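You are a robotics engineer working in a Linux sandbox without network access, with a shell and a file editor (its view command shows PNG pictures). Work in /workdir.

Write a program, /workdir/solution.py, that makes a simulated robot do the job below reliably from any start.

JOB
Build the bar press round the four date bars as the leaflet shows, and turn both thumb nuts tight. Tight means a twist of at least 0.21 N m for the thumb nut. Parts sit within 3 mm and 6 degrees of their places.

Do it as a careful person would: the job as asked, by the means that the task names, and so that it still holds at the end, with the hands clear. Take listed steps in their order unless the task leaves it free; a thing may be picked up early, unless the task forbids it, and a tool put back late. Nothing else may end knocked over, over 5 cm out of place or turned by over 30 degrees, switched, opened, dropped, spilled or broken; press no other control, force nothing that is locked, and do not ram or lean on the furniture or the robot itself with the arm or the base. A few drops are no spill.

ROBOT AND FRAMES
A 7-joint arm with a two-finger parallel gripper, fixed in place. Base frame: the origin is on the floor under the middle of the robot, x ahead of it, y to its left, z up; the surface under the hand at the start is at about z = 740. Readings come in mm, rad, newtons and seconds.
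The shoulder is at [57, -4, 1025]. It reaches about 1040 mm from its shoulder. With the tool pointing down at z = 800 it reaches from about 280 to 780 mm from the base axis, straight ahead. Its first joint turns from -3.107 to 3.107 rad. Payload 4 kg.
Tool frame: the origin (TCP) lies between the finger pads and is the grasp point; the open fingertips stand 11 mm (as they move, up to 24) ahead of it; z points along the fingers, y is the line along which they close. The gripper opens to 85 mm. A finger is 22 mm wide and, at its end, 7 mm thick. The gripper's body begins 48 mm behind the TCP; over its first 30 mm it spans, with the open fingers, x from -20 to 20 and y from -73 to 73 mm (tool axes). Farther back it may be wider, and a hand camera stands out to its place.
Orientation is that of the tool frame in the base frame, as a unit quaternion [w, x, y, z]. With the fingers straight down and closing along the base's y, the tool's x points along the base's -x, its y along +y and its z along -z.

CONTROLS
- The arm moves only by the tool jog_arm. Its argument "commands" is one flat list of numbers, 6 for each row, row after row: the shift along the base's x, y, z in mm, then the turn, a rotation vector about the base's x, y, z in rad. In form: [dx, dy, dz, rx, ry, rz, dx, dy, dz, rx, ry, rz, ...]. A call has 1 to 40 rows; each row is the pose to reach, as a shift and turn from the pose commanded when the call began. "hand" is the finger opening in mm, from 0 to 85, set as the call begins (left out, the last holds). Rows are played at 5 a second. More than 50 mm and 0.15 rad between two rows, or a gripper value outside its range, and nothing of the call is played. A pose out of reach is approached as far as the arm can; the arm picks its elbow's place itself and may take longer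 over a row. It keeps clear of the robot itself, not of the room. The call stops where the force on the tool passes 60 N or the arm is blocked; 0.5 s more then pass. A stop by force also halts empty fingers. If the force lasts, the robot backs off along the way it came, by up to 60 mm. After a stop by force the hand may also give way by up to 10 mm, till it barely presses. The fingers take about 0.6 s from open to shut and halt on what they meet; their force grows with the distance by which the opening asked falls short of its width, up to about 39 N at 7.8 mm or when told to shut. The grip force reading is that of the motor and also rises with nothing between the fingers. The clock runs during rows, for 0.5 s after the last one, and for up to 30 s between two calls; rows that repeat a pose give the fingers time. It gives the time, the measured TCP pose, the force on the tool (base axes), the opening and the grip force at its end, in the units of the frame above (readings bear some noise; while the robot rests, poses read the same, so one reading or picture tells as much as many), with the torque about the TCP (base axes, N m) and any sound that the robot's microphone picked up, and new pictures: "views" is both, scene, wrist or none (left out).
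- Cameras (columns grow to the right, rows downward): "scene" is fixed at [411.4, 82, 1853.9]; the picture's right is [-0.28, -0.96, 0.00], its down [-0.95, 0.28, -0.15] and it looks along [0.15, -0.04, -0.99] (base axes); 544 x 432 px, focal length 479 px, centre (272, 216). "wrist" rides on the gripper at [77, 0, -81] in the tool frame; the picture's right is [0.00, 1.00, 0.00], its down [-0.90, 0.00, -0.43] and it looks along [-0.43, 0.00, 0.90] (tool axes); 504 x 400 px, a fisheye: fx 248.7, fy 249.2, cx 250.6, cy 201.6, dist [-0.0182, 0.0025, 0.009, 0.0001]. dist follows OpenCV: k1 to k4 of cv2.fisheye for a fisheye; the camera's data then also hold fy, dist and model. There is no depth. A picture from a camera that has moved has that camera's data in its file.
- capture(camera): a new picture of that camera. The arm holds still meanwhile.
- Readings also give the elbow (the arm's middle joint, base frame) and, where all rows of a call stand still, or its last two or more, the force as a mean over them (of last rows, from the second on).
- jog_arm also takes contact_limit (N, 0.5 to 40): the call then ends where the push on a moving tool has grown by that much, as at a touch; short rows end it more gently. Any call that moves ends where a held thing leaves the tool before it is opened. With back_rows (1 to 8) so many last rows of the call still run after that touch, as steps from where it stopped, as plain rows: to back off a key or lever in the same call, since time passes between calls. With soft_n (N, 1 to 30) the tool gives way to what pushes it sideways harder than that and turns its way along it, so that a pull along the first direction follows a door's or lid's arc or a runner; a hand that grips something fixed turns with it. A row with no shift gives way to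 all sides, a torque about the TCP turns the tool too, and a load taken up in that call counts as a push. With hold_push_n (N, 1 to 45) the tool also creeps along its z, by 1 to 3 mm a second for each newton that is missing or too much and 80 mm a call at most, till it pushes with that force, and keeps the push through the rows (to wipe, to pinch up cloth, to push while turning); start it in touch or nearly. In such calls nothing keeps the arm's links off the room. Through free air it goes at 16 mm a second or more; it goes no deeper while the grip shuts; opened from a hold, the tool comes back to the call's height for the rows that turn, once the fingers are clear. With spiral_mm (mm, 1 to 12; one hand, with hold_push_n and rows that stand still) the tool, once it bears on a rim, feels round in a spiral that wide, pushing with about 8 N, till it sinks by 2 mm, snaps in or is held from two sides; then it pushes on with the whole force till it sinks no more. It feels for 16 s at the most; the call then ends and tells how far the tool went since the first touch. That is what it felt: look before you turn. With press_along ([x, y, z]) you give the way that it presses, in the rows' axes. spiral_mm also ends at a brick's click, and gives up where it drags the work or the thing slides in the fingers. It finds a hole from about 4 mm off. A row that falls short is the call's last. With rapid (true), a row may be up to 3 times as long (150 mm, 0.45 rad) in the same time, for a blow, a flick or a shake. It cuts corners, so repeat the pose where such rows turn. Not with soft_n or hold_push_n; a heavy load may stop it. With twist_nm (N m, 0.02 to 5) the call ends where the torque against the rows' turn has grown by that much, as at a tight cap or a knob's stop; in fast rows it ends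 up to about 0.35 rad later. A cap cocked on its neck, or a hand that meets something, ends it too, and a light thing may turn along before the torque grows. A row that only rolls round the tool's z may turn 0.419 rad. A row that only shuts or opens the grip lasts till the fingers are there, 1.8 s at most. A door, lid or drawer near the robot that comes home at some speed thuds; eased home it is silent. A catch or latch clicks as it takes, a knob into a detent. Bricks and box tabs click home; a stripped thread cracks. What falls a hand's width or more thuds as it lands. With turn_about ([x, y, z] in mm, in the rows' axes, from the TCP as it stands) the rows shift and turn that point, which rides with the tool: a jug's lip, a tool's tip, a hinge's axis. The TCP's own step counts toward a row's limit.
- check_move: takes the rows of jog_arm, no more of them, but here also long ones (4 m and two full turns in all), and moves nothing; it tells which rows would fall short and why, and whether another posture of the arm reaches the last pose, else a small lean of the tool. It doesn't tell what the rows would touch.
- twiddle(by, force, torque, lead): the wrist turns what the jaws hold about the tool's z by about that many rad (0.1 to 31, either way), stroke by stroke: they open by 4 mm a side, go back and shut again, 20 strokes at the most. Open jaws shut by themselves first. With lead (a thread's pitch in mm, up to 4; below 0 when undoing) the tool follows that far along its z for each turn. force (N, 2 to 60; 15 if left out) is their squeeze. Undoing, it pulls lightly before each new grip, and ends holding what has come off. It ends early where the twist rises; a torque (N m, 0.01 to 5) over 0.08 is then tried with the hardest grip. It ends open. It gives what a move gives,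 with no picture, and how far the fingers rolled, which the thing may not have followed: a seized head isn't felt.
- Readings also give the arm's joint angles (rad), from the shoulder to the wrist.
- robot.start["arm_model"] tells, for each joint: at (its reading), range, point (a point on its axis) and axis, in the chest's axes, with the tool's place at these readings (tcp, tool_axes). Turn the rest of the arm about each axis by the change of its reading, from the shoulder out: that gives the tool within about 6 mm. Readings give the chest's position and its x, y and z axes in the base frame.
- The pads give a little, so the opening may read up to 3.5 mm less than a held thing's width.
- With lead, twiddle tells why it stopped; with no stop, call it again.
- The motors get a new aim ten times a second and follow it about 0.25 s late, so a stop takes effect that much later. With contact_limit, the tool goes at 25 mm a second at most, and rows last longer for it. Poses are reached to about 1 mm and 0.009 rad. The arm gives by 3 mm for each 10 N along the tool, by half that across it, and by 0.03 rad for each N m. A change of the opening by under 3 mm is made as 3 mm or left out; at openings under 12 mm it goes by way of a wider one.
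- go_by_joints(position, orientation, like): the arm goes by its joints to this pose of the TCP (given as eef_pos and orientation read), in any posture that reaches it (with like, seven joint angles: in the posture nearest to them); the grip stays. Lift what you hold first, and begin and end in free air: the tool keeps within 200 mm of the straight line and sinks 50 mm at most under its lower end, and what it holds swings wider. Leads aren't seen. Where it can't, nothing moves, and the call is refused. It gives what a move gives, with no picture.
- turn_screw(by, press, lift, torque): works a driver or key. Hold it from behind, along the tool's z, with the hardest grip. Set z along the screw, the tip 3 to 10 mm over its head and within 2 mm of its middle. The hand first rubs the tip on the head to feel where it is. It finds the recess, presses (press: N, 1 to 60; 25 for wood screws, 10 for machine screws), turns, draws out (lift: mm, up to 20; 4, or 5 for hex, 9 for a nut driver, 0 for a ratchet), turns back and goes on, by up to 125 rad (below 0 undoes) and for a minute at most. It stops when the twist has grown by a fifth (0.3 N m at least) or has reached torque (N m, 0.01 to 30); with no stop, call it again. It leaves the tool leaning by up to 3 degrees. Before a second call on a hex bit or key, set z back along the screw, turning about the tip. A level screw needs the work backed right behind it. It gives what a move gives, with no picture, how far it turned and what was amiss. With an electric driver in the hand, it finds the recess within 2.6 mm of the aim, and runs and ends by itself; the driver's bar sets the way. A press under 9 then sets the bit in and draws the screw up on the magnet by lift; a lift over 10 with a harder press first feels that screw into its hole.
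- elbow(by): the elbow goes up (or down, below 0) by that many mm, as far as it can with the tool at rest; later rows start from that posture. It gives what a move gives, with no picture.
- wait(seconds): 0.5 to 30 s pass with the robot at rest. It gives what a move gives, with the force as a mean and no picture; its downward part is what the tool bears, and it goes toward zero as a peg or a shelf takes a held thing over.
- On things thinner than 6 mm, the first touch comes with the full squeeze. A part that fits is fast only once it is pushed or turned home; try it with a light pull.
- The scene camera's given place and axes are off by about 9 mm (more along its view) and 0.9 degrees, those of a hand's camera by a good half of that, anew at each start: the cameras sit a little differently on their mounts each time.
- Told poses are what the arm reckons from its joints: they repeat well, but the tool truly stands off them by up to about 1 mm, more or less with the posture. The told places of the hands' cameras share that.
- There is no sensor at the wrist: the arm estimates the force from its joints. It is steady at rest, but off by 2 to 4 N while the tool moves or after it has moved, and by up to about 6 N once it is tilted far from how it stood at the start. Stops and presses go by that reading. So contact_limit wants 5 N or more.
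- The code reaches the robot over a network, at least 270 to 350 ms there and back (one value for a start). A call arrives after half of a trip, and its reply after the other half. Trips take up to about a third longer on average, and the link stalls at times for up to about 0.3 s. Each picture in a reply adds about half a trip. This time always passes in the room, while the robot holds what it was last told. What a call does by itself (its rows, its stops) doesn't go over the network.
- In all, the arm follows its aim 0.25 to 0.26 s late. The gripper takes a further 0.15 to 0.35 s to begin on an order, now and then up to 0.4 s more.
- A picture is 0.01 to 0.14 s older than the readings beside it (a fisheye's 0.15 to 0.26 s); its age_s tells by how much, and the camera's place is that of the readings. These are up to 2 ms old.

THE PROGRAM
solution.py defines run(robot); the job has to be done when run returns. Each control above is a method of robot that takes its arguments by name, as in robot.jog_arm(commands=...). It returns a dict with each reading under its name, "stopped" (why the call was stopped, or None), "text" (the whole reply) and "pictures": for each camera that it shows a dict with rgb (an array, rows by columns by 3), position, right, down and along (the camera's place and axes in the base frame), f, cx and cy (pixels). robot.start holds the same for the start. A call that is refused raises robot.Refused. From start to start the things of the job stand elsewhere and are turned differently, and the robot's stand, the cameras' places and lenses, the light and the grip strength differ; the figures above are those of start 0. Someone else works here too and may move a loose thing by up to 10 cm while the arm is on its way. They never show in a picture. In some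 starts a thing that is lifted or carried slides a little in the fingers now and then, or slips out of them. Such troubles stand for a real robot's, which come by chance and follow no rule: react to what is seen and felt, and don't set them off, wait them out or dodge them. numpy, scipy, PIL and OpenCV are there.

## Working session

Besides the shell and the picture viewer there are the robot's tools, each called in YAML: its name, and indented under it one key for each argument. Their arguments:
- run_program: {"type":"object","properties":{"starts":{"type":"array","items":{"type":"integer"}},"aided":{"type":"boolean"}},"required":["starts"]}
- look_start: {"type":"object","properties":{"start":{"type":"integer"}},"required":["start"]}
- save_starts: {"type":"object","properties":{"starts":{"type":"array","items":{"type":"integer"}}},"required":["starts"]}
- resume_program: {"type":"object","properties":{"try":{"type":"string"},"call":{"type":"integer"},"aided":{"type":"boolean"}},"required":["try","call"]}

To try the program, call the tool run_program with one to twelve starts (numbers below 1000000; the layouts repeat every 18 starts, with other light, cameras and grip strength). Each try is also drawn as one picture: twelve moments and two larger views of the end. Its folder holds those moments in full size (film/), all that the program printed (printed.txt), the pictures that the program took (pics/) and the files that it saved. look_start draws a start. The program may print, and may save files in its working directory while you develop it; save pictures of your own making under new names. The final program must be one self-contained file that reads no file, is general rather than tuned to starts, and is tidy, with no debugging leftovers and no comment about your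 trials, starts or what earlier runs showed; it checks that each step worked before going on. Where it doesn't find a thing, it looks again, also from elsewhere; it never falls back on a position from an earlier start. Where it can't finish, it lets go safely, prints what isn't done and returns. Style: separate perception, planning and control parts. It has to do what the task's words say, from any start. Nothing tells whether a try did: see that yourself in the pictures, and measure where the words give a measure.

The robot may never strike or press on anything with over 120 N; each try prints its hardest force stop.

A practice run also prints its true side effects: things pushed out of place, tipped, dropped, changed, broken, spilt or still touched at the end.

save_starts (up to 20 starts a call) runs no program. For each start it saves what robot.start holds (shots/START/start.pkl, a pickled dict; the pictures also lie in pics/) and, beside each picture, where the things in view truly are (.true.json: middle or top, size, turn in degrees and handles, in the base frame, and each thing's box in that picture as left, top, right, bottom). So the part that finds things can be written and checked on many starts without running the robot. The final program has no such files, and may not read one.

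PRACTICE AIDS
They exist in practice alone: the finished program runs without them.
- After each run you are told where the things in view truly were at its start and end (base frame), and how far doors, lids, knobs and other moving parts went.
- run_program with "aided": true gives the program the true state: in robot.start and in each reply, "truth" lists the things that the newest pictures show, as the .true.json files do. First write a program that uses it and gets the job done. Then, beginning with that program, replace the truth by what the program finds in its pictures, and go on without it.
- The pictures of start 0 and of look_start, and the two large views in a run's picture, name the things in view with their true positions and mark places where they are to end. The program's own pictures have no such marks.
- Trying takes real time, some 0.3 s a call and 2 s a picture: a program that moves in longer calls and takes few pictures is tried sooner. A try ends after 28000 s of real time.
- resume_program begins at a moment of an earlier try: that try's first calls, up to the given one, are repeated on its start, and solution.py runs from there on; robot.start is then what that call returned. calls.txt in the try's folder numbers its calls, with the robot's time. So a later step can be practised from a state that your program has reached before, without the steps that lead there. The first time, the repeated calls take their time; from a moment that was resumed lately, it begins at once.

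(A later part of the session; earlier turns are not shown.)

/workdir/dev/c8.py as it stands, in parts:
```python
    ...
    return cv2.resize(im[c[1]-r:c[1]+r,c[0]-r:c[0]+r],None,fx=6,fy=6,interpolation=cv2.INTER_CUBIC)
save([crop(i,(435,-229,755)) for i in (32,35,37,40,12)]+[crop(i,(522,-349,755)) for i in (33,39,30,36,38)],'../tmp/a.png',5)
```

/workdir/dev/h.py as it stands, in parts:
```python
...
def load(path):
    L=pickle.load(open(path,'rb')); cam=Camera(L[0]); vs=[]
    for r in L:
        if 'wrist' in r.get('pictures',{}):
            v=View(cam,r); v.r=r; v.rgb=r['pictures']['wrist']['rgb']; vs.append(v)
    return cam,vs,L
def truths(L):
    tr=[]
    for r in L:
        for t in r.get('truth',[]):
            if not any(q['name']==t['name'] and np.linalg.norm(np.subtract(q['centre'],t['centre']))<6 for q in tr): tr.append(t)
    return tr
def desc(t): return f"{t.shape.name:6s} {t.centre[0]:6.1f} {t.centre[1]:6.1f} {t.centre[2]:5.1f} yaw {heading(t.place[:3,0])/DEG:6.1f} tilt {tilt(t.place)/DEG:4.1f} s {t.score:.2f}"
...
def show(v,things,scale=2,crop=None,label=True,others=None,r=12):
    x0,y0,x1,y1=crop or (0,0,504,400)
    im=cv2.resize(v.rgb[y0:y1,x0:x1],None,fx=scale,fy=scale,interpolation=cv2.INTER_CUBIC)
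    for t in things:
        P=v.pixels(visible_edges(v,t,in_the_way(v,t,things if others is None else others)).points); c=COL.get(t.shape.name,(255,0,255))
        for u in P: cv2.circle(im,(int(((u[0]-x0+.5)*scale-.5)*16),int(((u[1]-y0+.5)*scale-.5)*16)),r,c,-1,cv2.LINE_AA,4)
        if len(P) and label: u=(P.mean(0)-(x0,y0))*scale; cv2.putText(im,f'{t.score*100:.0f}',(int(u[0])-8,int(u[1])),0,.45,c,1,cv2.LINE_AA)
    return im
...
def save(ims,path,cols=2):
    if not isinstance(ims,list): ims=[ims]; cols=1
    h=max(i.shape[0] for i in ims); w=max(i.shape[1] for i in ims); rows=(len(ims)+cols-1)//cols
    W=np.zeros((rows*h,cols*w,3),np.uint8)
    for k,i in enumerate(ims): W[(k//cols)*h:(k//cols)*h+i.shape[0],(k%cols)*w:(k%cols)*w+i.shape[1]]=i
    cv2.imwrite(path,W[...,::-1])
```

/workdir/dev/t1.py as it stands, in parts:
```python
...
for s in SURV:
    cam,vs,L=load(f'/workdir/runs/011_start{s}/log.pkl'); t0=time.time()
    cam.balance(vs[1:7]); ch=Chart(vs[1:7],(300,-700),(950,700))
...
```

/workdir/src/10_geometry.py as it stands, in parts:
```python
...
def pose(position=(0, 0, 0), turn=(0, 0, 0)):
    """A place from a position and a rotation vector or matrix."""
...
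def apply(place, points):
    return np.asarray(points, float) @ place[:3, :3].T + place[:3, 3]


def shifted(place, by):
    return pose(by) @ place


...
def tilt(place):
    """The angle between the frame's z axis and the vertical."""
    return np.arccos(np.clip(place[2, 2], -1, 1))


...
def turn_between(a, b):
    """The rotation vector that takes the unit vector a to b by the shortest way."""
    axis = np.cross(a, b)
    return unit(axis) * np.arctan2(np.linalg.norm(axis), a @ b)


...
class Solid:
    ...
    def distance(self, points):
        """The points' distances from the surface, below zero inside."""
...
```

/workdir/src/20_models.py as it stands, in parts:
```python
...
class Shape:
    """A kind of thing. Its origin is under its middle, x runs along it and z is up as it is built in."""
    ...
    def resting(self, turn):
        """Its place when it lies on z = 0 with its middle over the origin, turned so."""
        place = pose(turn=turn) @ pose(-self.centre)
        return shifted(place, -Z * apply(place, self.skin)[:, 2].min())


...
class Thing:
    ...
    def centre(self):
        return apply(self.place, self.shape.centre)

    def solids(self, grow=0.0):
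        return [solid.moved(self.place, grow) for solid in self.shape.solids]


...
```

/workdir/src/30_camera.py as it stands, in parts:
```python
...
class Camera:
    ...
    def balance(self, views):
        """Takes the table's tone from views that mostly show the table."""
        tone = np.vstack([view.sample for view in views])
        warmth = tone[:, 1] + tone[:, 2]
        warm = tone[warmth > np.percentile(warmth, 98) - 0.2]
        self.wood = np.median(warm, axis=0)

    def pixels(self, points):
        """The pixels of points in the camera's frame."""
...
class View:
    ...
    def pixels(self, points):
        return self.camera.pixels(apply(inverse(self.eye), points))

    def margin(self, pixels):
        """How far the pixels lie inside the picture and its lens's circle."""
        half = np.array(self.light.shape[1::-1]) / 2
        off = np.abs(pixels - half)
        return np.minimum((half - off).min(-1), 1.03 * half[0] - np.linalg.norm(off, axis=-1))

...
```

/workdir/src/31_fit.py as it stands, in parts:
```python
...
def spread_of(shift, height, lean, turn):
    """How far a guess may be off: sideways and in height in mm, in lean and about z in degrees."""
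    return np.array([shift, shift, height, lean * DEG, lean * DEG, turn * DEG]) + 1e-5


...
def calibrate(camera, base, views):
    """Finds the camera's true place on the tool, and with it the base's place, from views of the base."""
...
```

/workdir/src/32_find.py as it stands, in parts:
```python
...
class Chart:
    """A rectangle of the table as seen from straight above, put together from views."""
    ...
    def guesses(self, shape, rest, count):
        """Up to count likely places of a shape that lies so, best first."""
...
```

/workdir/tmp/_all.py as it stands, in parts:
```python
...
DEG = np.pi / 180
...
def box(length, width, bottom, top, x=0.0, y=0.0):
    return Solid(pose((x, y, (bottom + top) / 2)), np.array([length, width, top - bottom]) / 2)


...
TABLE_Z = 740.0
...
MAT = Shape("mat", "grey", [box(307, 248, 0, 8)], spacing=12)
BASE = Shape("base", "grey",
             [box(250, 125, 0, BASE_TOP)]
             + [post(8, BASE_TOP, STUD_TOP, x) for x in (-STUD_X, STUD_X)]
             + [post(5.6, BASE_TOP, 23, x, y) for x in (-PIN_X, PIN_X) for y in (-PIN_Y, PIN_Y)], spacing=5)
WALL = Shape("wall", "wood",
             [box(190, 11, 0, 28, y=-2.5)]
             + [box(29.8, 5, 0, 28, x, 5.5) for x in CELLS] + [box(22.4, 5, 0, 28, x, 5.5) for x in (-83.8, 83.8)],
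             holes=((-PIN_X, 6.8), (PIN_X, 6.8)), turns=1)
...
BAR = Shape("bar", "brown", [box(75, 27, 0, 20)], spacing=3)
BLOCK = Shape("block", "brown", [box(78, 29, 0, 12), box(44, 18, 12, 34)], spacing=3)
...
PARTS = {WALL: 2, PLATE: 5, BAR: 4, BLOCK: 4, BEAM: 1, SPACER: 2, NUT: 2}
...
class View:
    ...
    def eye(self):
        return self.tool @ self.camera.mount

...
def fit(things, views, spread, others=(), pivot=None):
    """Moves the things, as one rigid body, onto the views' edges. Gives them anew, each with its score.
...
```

```bash
cd /workdir; cat >> src/32_find.py <<'E'
def levelled(thing, levels):
    """The thing laid flat, on its lowest face, on the nearest of these heights."""
    up = thing.place[2, :3]
    axis = np.eye(3)[np.argmax(np.abs(up))]
    turn = pose(turn=turn_between(thing.place[:3, :3] @ axis * np.sign(up @ axis), Z))[:3, :3] @ thing.place[:3, :3]
    rest = thing.shape.resting(turn)
    foot = thing.centre[2] - apply(rest, thing.shape.centre)[2]
    return Thing(thing.shape, shifted(rest, (*thing.centre[:2], min(levels, key=lambda level: abs(level - foot)))))


def settle(guess, views, others, spread, levels):
    """Fits a loose part. It is taken to lie flat unless the pictures clearly speak against that."""
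    starts = [guess]
    if guess.shape is WALL:
        starts.append(Thing(WALL, guess.place @ pose(turn=Z * np.pi)))
    frees = [fit([start], views, spread, others)[0] for start in starts]
    flats = [fit([levelled(start, levels)], views, spread * (1, 1, 0.02, 1e-3, 1e-3, 1), others)[0]
             for start in starts + frees]
    free, flat = [max(fits, key=lambda thing: thing.score) for fits in (frees, flats)]
    return flat if flat.score > free.score - 0.03 else free


def overlap(one, other):
    """Whether two things would take up the same room."""
    if np.linalg.norm(one.centre - other.centre) > (np.linalg.norm(one.shape.size) + np.linalg.norm(other.shape.size)) / 2:
        return False
    for a, b in ((one, other), (other, one)):
        core = apply(a.place, a.shape.skin * 0.8 + a.shape.centre * 0.2)
        if np.any([solid.distance(core) < 0 for solid in b.solids(1.0)], axis=0).mean() > 0.1:
            return True
    return False


def nearest_views(views, thing, count):
    seeing = [view for view in views if view.margin(view.pixels(thing.centre)) > 0 and view.pixels(thing.centre)[1] < 260]
    return sorted(seeing or views, key=lambda view: np.linalg.norm(view.eye[:3, 3] - thing.centre))[:count]


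E
cat > dev/t2.py <<'E'
from h import *
ims=[]
for s in map(int,sys.argv[1:]):
    cam,vs,L=load(f'/workdir/runs/011_start{s}/log.pkl'); t0=time.time(); S=vs[1:7]
    cam.balance(S); ch=Chart(S,(300,-700),(950,700))
    b=calibrate(cam,ch.guesses(BASE,pose(Z*TABLE_Z),3)[0],vs[7:10] if s in (26,30,35) else vs[7:])
    ch=Chart(S,(300,-700),(950,700))
    mats=[fit([m],S,spread_of(4,.3,0,2))[0] for m in ch.guesses(MAT,pose(Z*TABLE_Z),2)]
    print(s,[desc(m) for m in mats]); found=[]
    for shape,n in PARTS.items():
        t1=time.time(); gs=ch.guesses(shape,pose(Z*748),n+(4 if shape in (BAR,BLOCK) else 2)); t2=time.time()
        fs=[settle(g,nearest_views(S,g,3),[b],spread_of(4,5,7,5),(740,748)) for g in gs]
        print(' ',shape.name,' '.join(f'{g.score*100:.0f}/{f.score*100:.0f}'+('t' if tilt(f.place)>.01 else '') for g,f in zip(gs,fs)),round(t2-t1,1),round(time.time()-t2,1))
        found+=fs
    keep=[b]
    for f in sorted(found,key=lambda f:-f.score):
        if sum(k.shape is f.shape for k in keep)<PARTS[f.shape] and not any(overlap(f,k) for k in keep): keep.append(f)
    for t in truths(L):
        k=min(keep,key=lambda k:np.linalg.norm(k.centre-t['centre'])); e=k.centre-t['centre']
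        if np.abs(e).max()>2 or k.shape.name not in t['name'].replace('bridge','beam') or abs(tilt(k.place)/DEG-t['tilt'])>3: print('   off',t['name'],t['centre'],t['yaw'],t['tilt'],desc(k))
    ims+=[show(vs[i],keep+mats,2,(60,0,444,290)) for i in (5,3)]
save(ims[:6],'../tmp/a.png',2)
E
cd dev; python3 t2.py 27 28 33
```

```text
27 ['mat     597.4 -270.3 743.9 yaw   -0.3 tilt  0.0 s 0.70', 'mat     599.0  319.0 744.3 yaw   -0.1 tilt  0.0 s 0.62']
  wall 74/72t 70/74 56/54t 55/32t 1.1 0.8
  plate 97/56 97/66 96/67t 92/56 88/67t 88/63t 87/62t 0.7 0.4
  bar 96/64 94/62 91/70 90/70 90/69 86/53 84/67 77/58t 0.8 0.6
  block 89/72 86/69 82/54t 82/55t 81/52t 77/48 76/73 76/60 1.5 0.8
  beam 75/69 62/53t 53/46t 1.5 0.3
  spacer 70/70 67/60t 52/34 49/17 0.2 0.2
  nut 79/77 67/55t 34/12 1.2 0.2
   off grooved wall [691.0, 320.0, 762.0] -90.0 0 wall    690.5  319.3 762.2 yaw  -90.2 tilt  5.6 s 0.72
   off parting plate [608.0, 408.0, 764.0] -90.0 0 plate   608.9  408.8 763.7 yaw  179.6 tilt  3.5 s 0.67
   off parting plate [608.0, 364.0, 764.0] -90.0 0 plate   608.9  319.4 764.0 yaw  179.6 tilt  0.0 s 0.66
   off parting plate [608.0, 276.0, 764.0] -90.0 0 plate   609.1  272.7 764.4 yaw  179.8 tilt 10.0 s 0.67
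28 ['mat     649.0 -218.4 743.9 yaw    0.0 tilt  0.0 s 0.66', 'mat     645.9  371.2 744.6 yaw    0.3 tilt  0.0 s 0.63']
  wall 73/71t 62/65 58/36t 58/35t 1.2 0.8
  plate 98/60 97/63t 95/66t 94/64t 89/54t 85/43t 85/36t 0.8 0.4
  bar 93/60 90/69 88/67 87/57 86/55t 86/71 83/57 74/64t 0.8 0.5
  block 85/68 81/53t 80/54t 80/66 79/63 78/53t 74/70 63/53t 1.3 0.7
  beam 73/72 59/54t 55/42t 1.2 0.2
  spacer 74/69t 73/75 50/19 49/11 0.2 0.2
  nut 79/75 78/76 28/31 1.0 0.2
   off grooved wall [741.0, 370.0, 762.0] -90.0 0 wall    741.8  371.1 763.3 yaw  -90.0 tilt  3.7 s 0.71
   off parting plate [658.0, 458.0, 764.0] -90.0 0 plate   657.3  460.8 764.4 yaw -179.3 tilt  4.6 s 0.54
   off parting plate [658.0, 414.0, 764.0] -90.0 0 plate   657.0  419.1 765.9 yaw  180.0 tilt 15.0 s 0.64
   off parting plate [658.0, 370.0, 764.0] -90.0 0 plate   657.8  373.1 765.3 yaw   -0.2 tilt  7.7 s 0.63
   off date bar [529.0, 522.0, 753.0] -87.0 90 bar     529.1  518.2 758.2 yaw    2.0 tilt  6.9 s 0.55
33 ['mat     550.2  220.3 743.8 yaw   -0.1 tilt  0.0 s 0.64', 'mat     548.7 -377.5 743.4 yaw   -0.2 tilt  0.0 s 0.64']
  wall 79/68 66/73 60/47 59/73 1.1 0.9
  plate 96/67t 94/61t 90/65t 89/41 88/67t 88/67t 88/16 0.7 0.4
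  bar 89/58t 84/69t 83/71t 81/54 78/67 78/56t 76/67 68/45 0.7 0.5
  block 83/65 78/67 77/55t 77/53t 77/53t 76/68 75/51t 59/25 1.2 0.5
  beam 78/62 62/44 58/33 1.1 0.3
  spacer 76/78 76/62t 52/11 49/22 0.2 0.2
  nut 78/78 75/82 39/12 1.0 0.2
   off parting plate [558.0, 220.0, 764.0] -90.0 0 plate   559.2  264.2 763.6 yaw  179.9 tilt  2.3 s 0.61
   off parting plate [558.0, 176.0, 764.0] -90.0 0 plate   559.1  175.1 763.8 yaw  179.8 tilt  5.9 s 0.65
   off parting plate [558.0, 132.0, 764.0] -90.0 0 plate   559.1  175.1 763.8 yaw  179.8 tilt  5.9 s 0.65
   off pressing block [418.0, -530.0, 761.0] 62.0 22 block   449.1 -464.6 764.9 yaw -180.0 tilt  0.0 s 0.67
   off date bar [427.0, 276.0, 758.0] 169.0 0 bar     427.5  278.0 756.4 yaw   79.5 tilt  4.6 s 0.71
```

View /workdir/tmp/a.png

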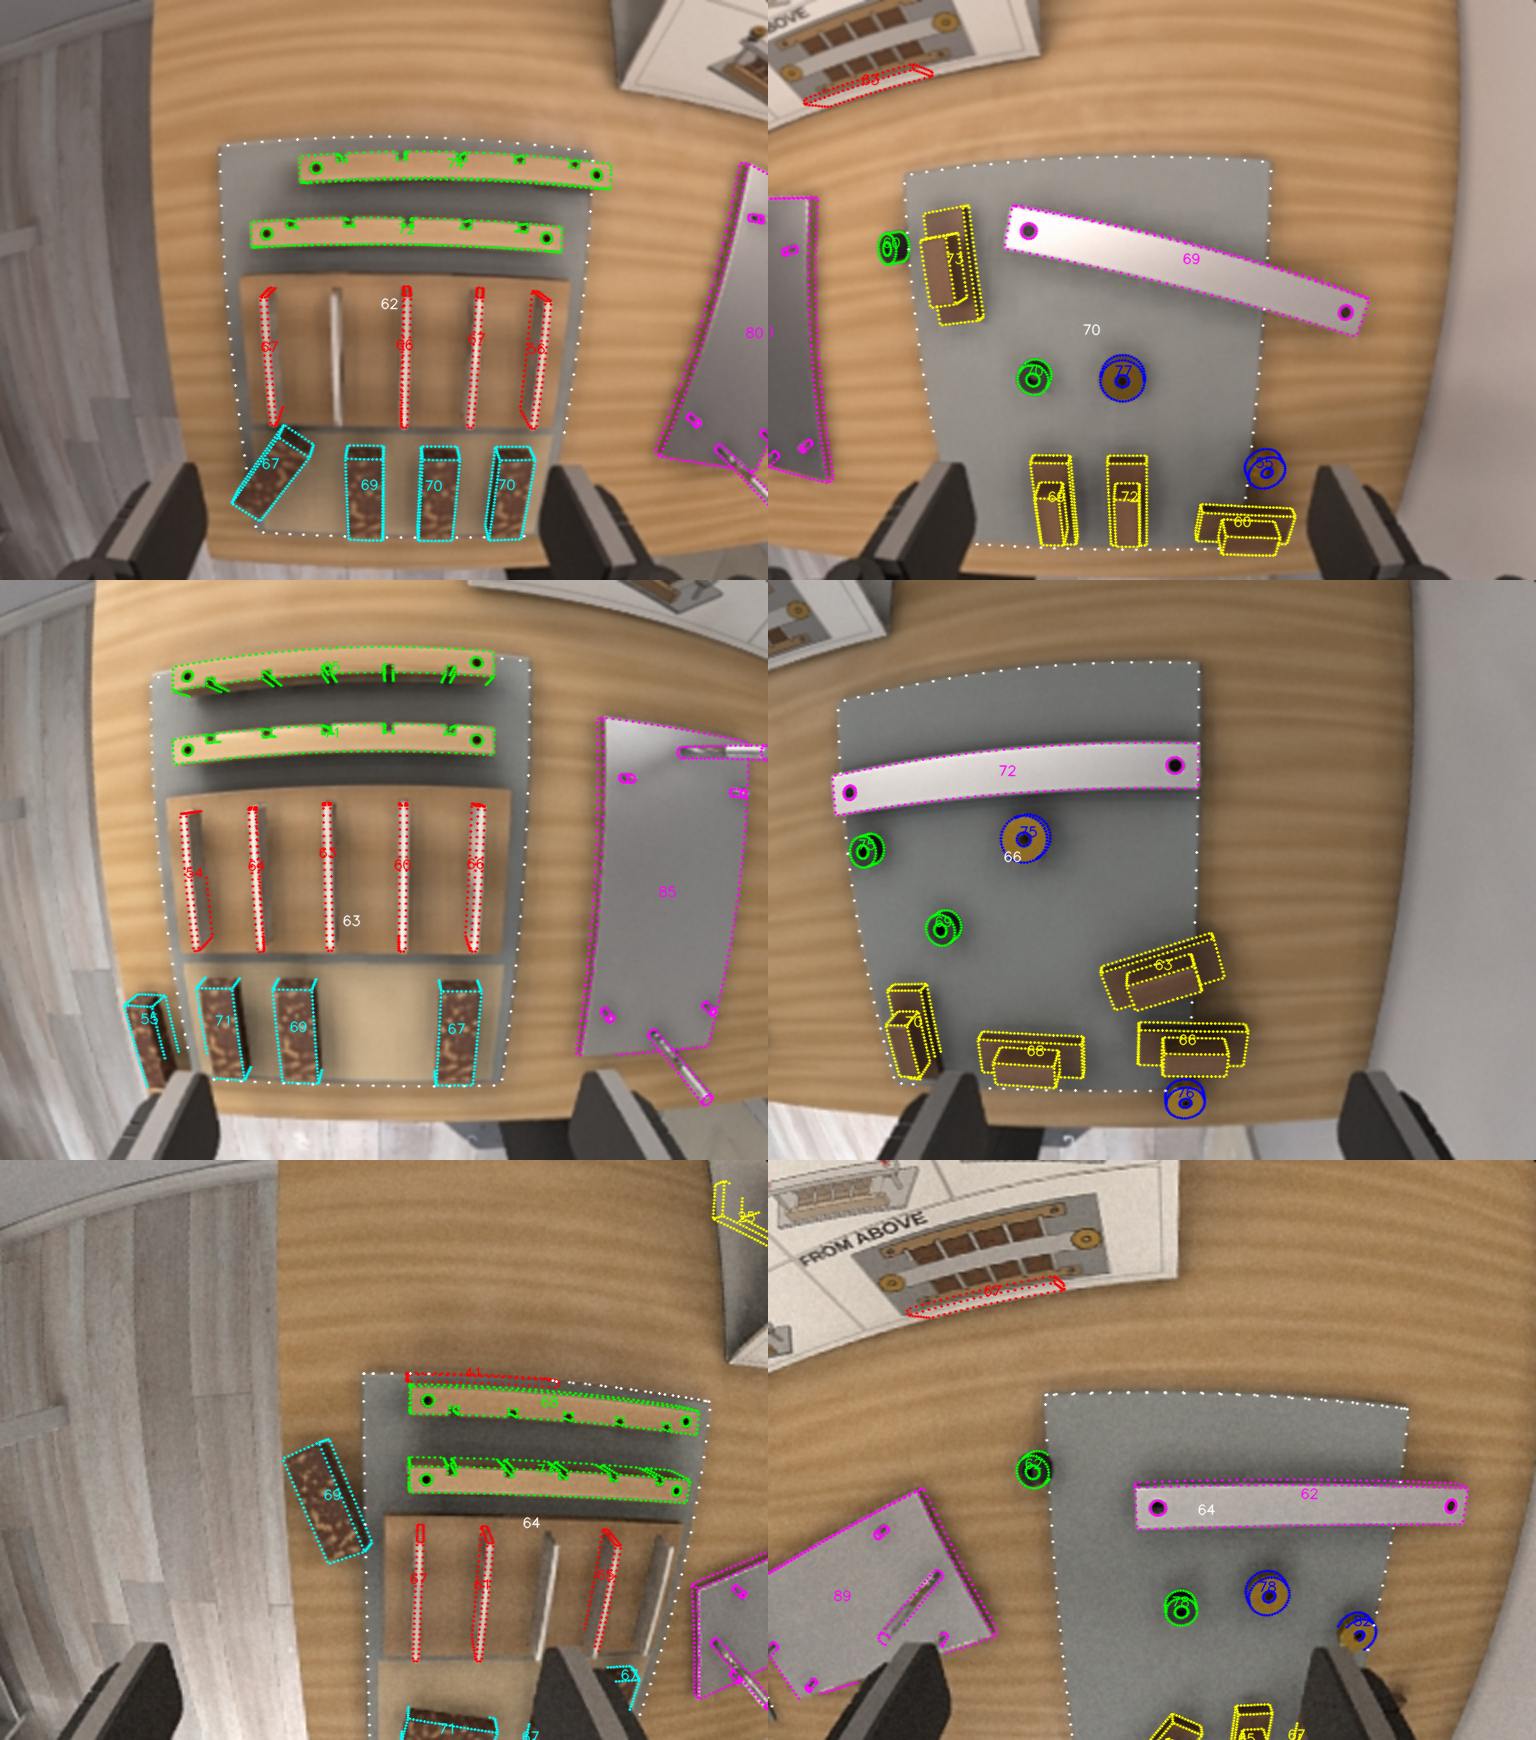

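```bash
cd /workdir; grep -n -i -E "twiddle|rolled" runs/010_start3/printed.txt | cut -c1-700 | tail -8; tail -12 runs/010_start3/calls.txt | cut -c1-200; cat > dev/t3.py <<'E'
from h import *
L=pickle.load(open('/workdir/runs/010_start3/log.pkl','rb'))
print([k for k in L[5]]); print(L[0]['arm_model'])
print(set(r['stopped'] for r in L if r.get('stopped')))
for r in L:
    if 'strokes' in r['text']: print(r['text'],[k for k in r]); break
cam,vs,L=load('/workdir/runs/005_start3/log.pkl'); cam.balance(vs[1:6]); cam.mount=pickle.load(open('cal3.pkl','rb'))[0]
tr=[t for t in truths(L) if 'plate' in t['name']]; c=np.mean([t['centre'] for t in tr],0); print(c)
for l,w,h in ((225,108,11),(222,108,11),(228,108,11),(225,105,11),(225,111,11),(225,108,9),(225,108,13),(225,108,15)):
    R=Shape('rack','wood',[box(l,w,0,h)],spacing=6); t=Thing(R,pose((c[0],c[1],748),Z*np.pi/2))
    f=fit([t],nearest_views(vs,t,10),spread_of(3,2,0,1))[0]; print(l,w,h,desc(f),f.place[2,3]+h)
E
cd dev; python3 t3.py
```

```text
31:twiddle 118.4 [408.9, 174.7, 867.5] [ 5.6 -3. ] 160.3 F [-0.4, 0.13, -0.37] T [-0.13, -0.01, -0.17] gap 0.0 30.3 the grip shut on nothing ['fingers rolled: 3.491', 'strokes: 2', 'stopped: the grip shut on nothing']
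34:twiddle 121.9 [408.9, 174.7, 867.5] [ 5.6 -3. ] 160.3 F [-0.41, 0.13, -0.36] T [-0.14, -0.01, -0.16] gap 0.0 30.1 the jaws are shut, and hold nothing ['fingers rolled: 0.0', 'strokes: 0', 'stopped: the jaws are shut, and hold nothing']
37:twiddle 125.6 [408.9, 174.7, 867.5] [ 7.9 -1.4] 160.3 F [-0.46, 0.16, -0.38] T [-0.14, -0.01, -0.15] gap 0.0 30.5 the jaws are shut, and hold nothing ['fingers rolled: 0.0', 'strokes: 0', 'stopped: the jaws are shut, and hold nothing']
40:twiddle 129.2 [408.9, 174.7, 867.5] [ 5.6 -3. ] 160.3 F [-0.49, 0.13, -0.44] T [-0.13, 0.01, -0.16] gap 0.0 30.6 the jaws are shut, and hold nothing ['fingers rolled: 0.0', 'strokes: 0', 'stopped: the jaws are shut, and hold nothing']
50:twiddle 175.5 [532.0, 0.9, 869.2] [ 0. -4.] 0.34 F [0.62, 1.21, 0.07] T [-0.1, 0.21, 0.13] gap 43.2 0.2 None ['fingers rolled: 6.283', 'strokes: 3']
53:twiddle 236.3 [533.9, 1.1, 866.8] [-13.5   3.6] -29.91 F [-0.32, 1.09, 0.05] T [-0.19, -0.23, -0.24] gap 43.5 0.3 None ['fingers rolled: 13.09', 'strokes: 5']
64 141.0 s jog_arm
65 143.1 s jog_arm
66 145.9 s jog_arm
67 147.6 s jog_arm
68 149.1 s jog_arm
69 151.4 s jog_arm
70 152.4 s jog_arm
71 175.5 s twiddle
72 176.6 s jog_arm
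73 236.3 s twiddle
74 237.4 s jog_arm
75 239.2 s jog_arm
['stopped', 'text', 'time_s', 'eef_pos', 'orientation', 'force', 'mean force', 'torque', 'finger_gap', 'finger_force', 'joint angles', 'elbow', "joints allow a turn about the tool's z of", 'chest position', 'chest axes', 'truth', 'pictures']
{'at': [0.40404, 0.37839, -0.29269, 1.31231, 0.10716, 1.46608, 2.45271], 'range': [[-3.05433, 3.05433], [-2.19911, 2.19911], [-3.05433, 3.05433], [0.03491, 2.53073], [-3.05433, 3.05433], [-2.04204, 2.04204], [-3.05433, 3.05433]], 'point': [[60.0, 0.0, -128.4], [62.1, -4.9, 0.0], [136.1, 19.8, 195.5], [203.6, 55.3, 391.7], [359.7, 191.9, 370.6], [440.9, 258.9, 359.5], [440.8, 259.1, 192.1]], 'axis': [[0.0, 0.0, 1.0], [-0.3932, 0.9195, 0.0], [-0.3397, -0.1453, -0.9293], [-0.6229, 0.775, 0.1066], [-0.7681, -0.6318, 0.1045], [-0.6352, 0.7723, 0.0002], [0.0, -0.0003, 1.0]], 'slides': [False, False, False, False, False, False, False], 'tcp': [440.8, 259.1, 50.0], 'tool_axes': [[-1.0, 0.0006, 0.0], [0.0006, 1.0, 0.0003], [0.0, 0.0003, -1.0]]}
{'the jaws are shut, and hold nothing', "stopped in row 4: the force on the tool changed by as much as was asked; the commanded pose now lies on the row's line, as far along as the tool got", 'the grip shut on nothing', "stopped in row 7: the force on the tool changed by as much as was asked; the commanded pose now lies on the row's line, as far along as the tool got", "stopped in row 5: the force on the tool changed by as much as was asked; the commanded pose now lies on the row's line, as far along as the tool got", "stopped in row 6: the force on the tool changed by as much as was asked; the commanded pose now lies on the row's line, as far along as the tool got"}
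time_s: 118.4
eef_pos: [408.9, 174.7, 867.5]
orientation: [-0.003, 0.985, -0.171, 0.001]
force: [-0.4, 0.1, -0.4]
mean force: [-0.4, 0.13, -0.37]
torque: [-0.13, -0.01, -0.17]
finger_gap: 0.0
finger_force: 30.3
joint angles: [0.777, 0.445, 0.433, 1.977, -0.272, 0.77, -0.529]
elbow: [195.1, 125.0, 1402.9]
chest position: [0.2, -0.1, 1024.8]
chest axes: [[1.0, 0.0, 0.0], [0.0, 1.0, 0.0], [0.0, 0.0, 1.0]]
fingers rolled: 3.491
strokes: 2
stopped: the grip shut on nothing ['stopped', 'text', 'time_s', 'eef_pos', 'orientation', 'force', 'mean force', 'torque', 'finger_gap', 'finger_force', 'joint angles', 'elbow', 'chest position', 'chest axes', 'fingers rolled', 'strokes', 'truth', 'pictures']
[508. 370. 764.]
225 108 11 rack    508.2  373.3 752.5 yaw   90.0 tilt  0.0 s 0.54 757.9983091595594
222 108 11 rack    508.2  371.8 752.5 yaw   90.0 tilt  0.0 s 0.54 757.9852701151152
228 108 11 rack    508.2  374.9 752.5 yaw   90.0 tilt  0.0 s 0.54 757.9977201836414
225 105 11 rack    509.4  373.4 752.7 yaw   90.0 tilt  0.0 s 0.44 758.2289434009663
225 111 11 rack    506.4  373.4 752.6 yaw   90.0 tilt  0.0 s 0.40 758.1149003949249
225 108 9 rack    508.2  373.1 753.3 yaw   90.0 tilt  0.0 s 0.56 757.765513050355
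225 108 13 rack    508.2  373.3 751.4 yaw   90.0 tilt  0.0 s 0.48 757.8930722820196
225 108 15 rack    508.2  373.2 750.3 yaw   90.0 tilt  0.0 s 0.46 757.8423250808153
```

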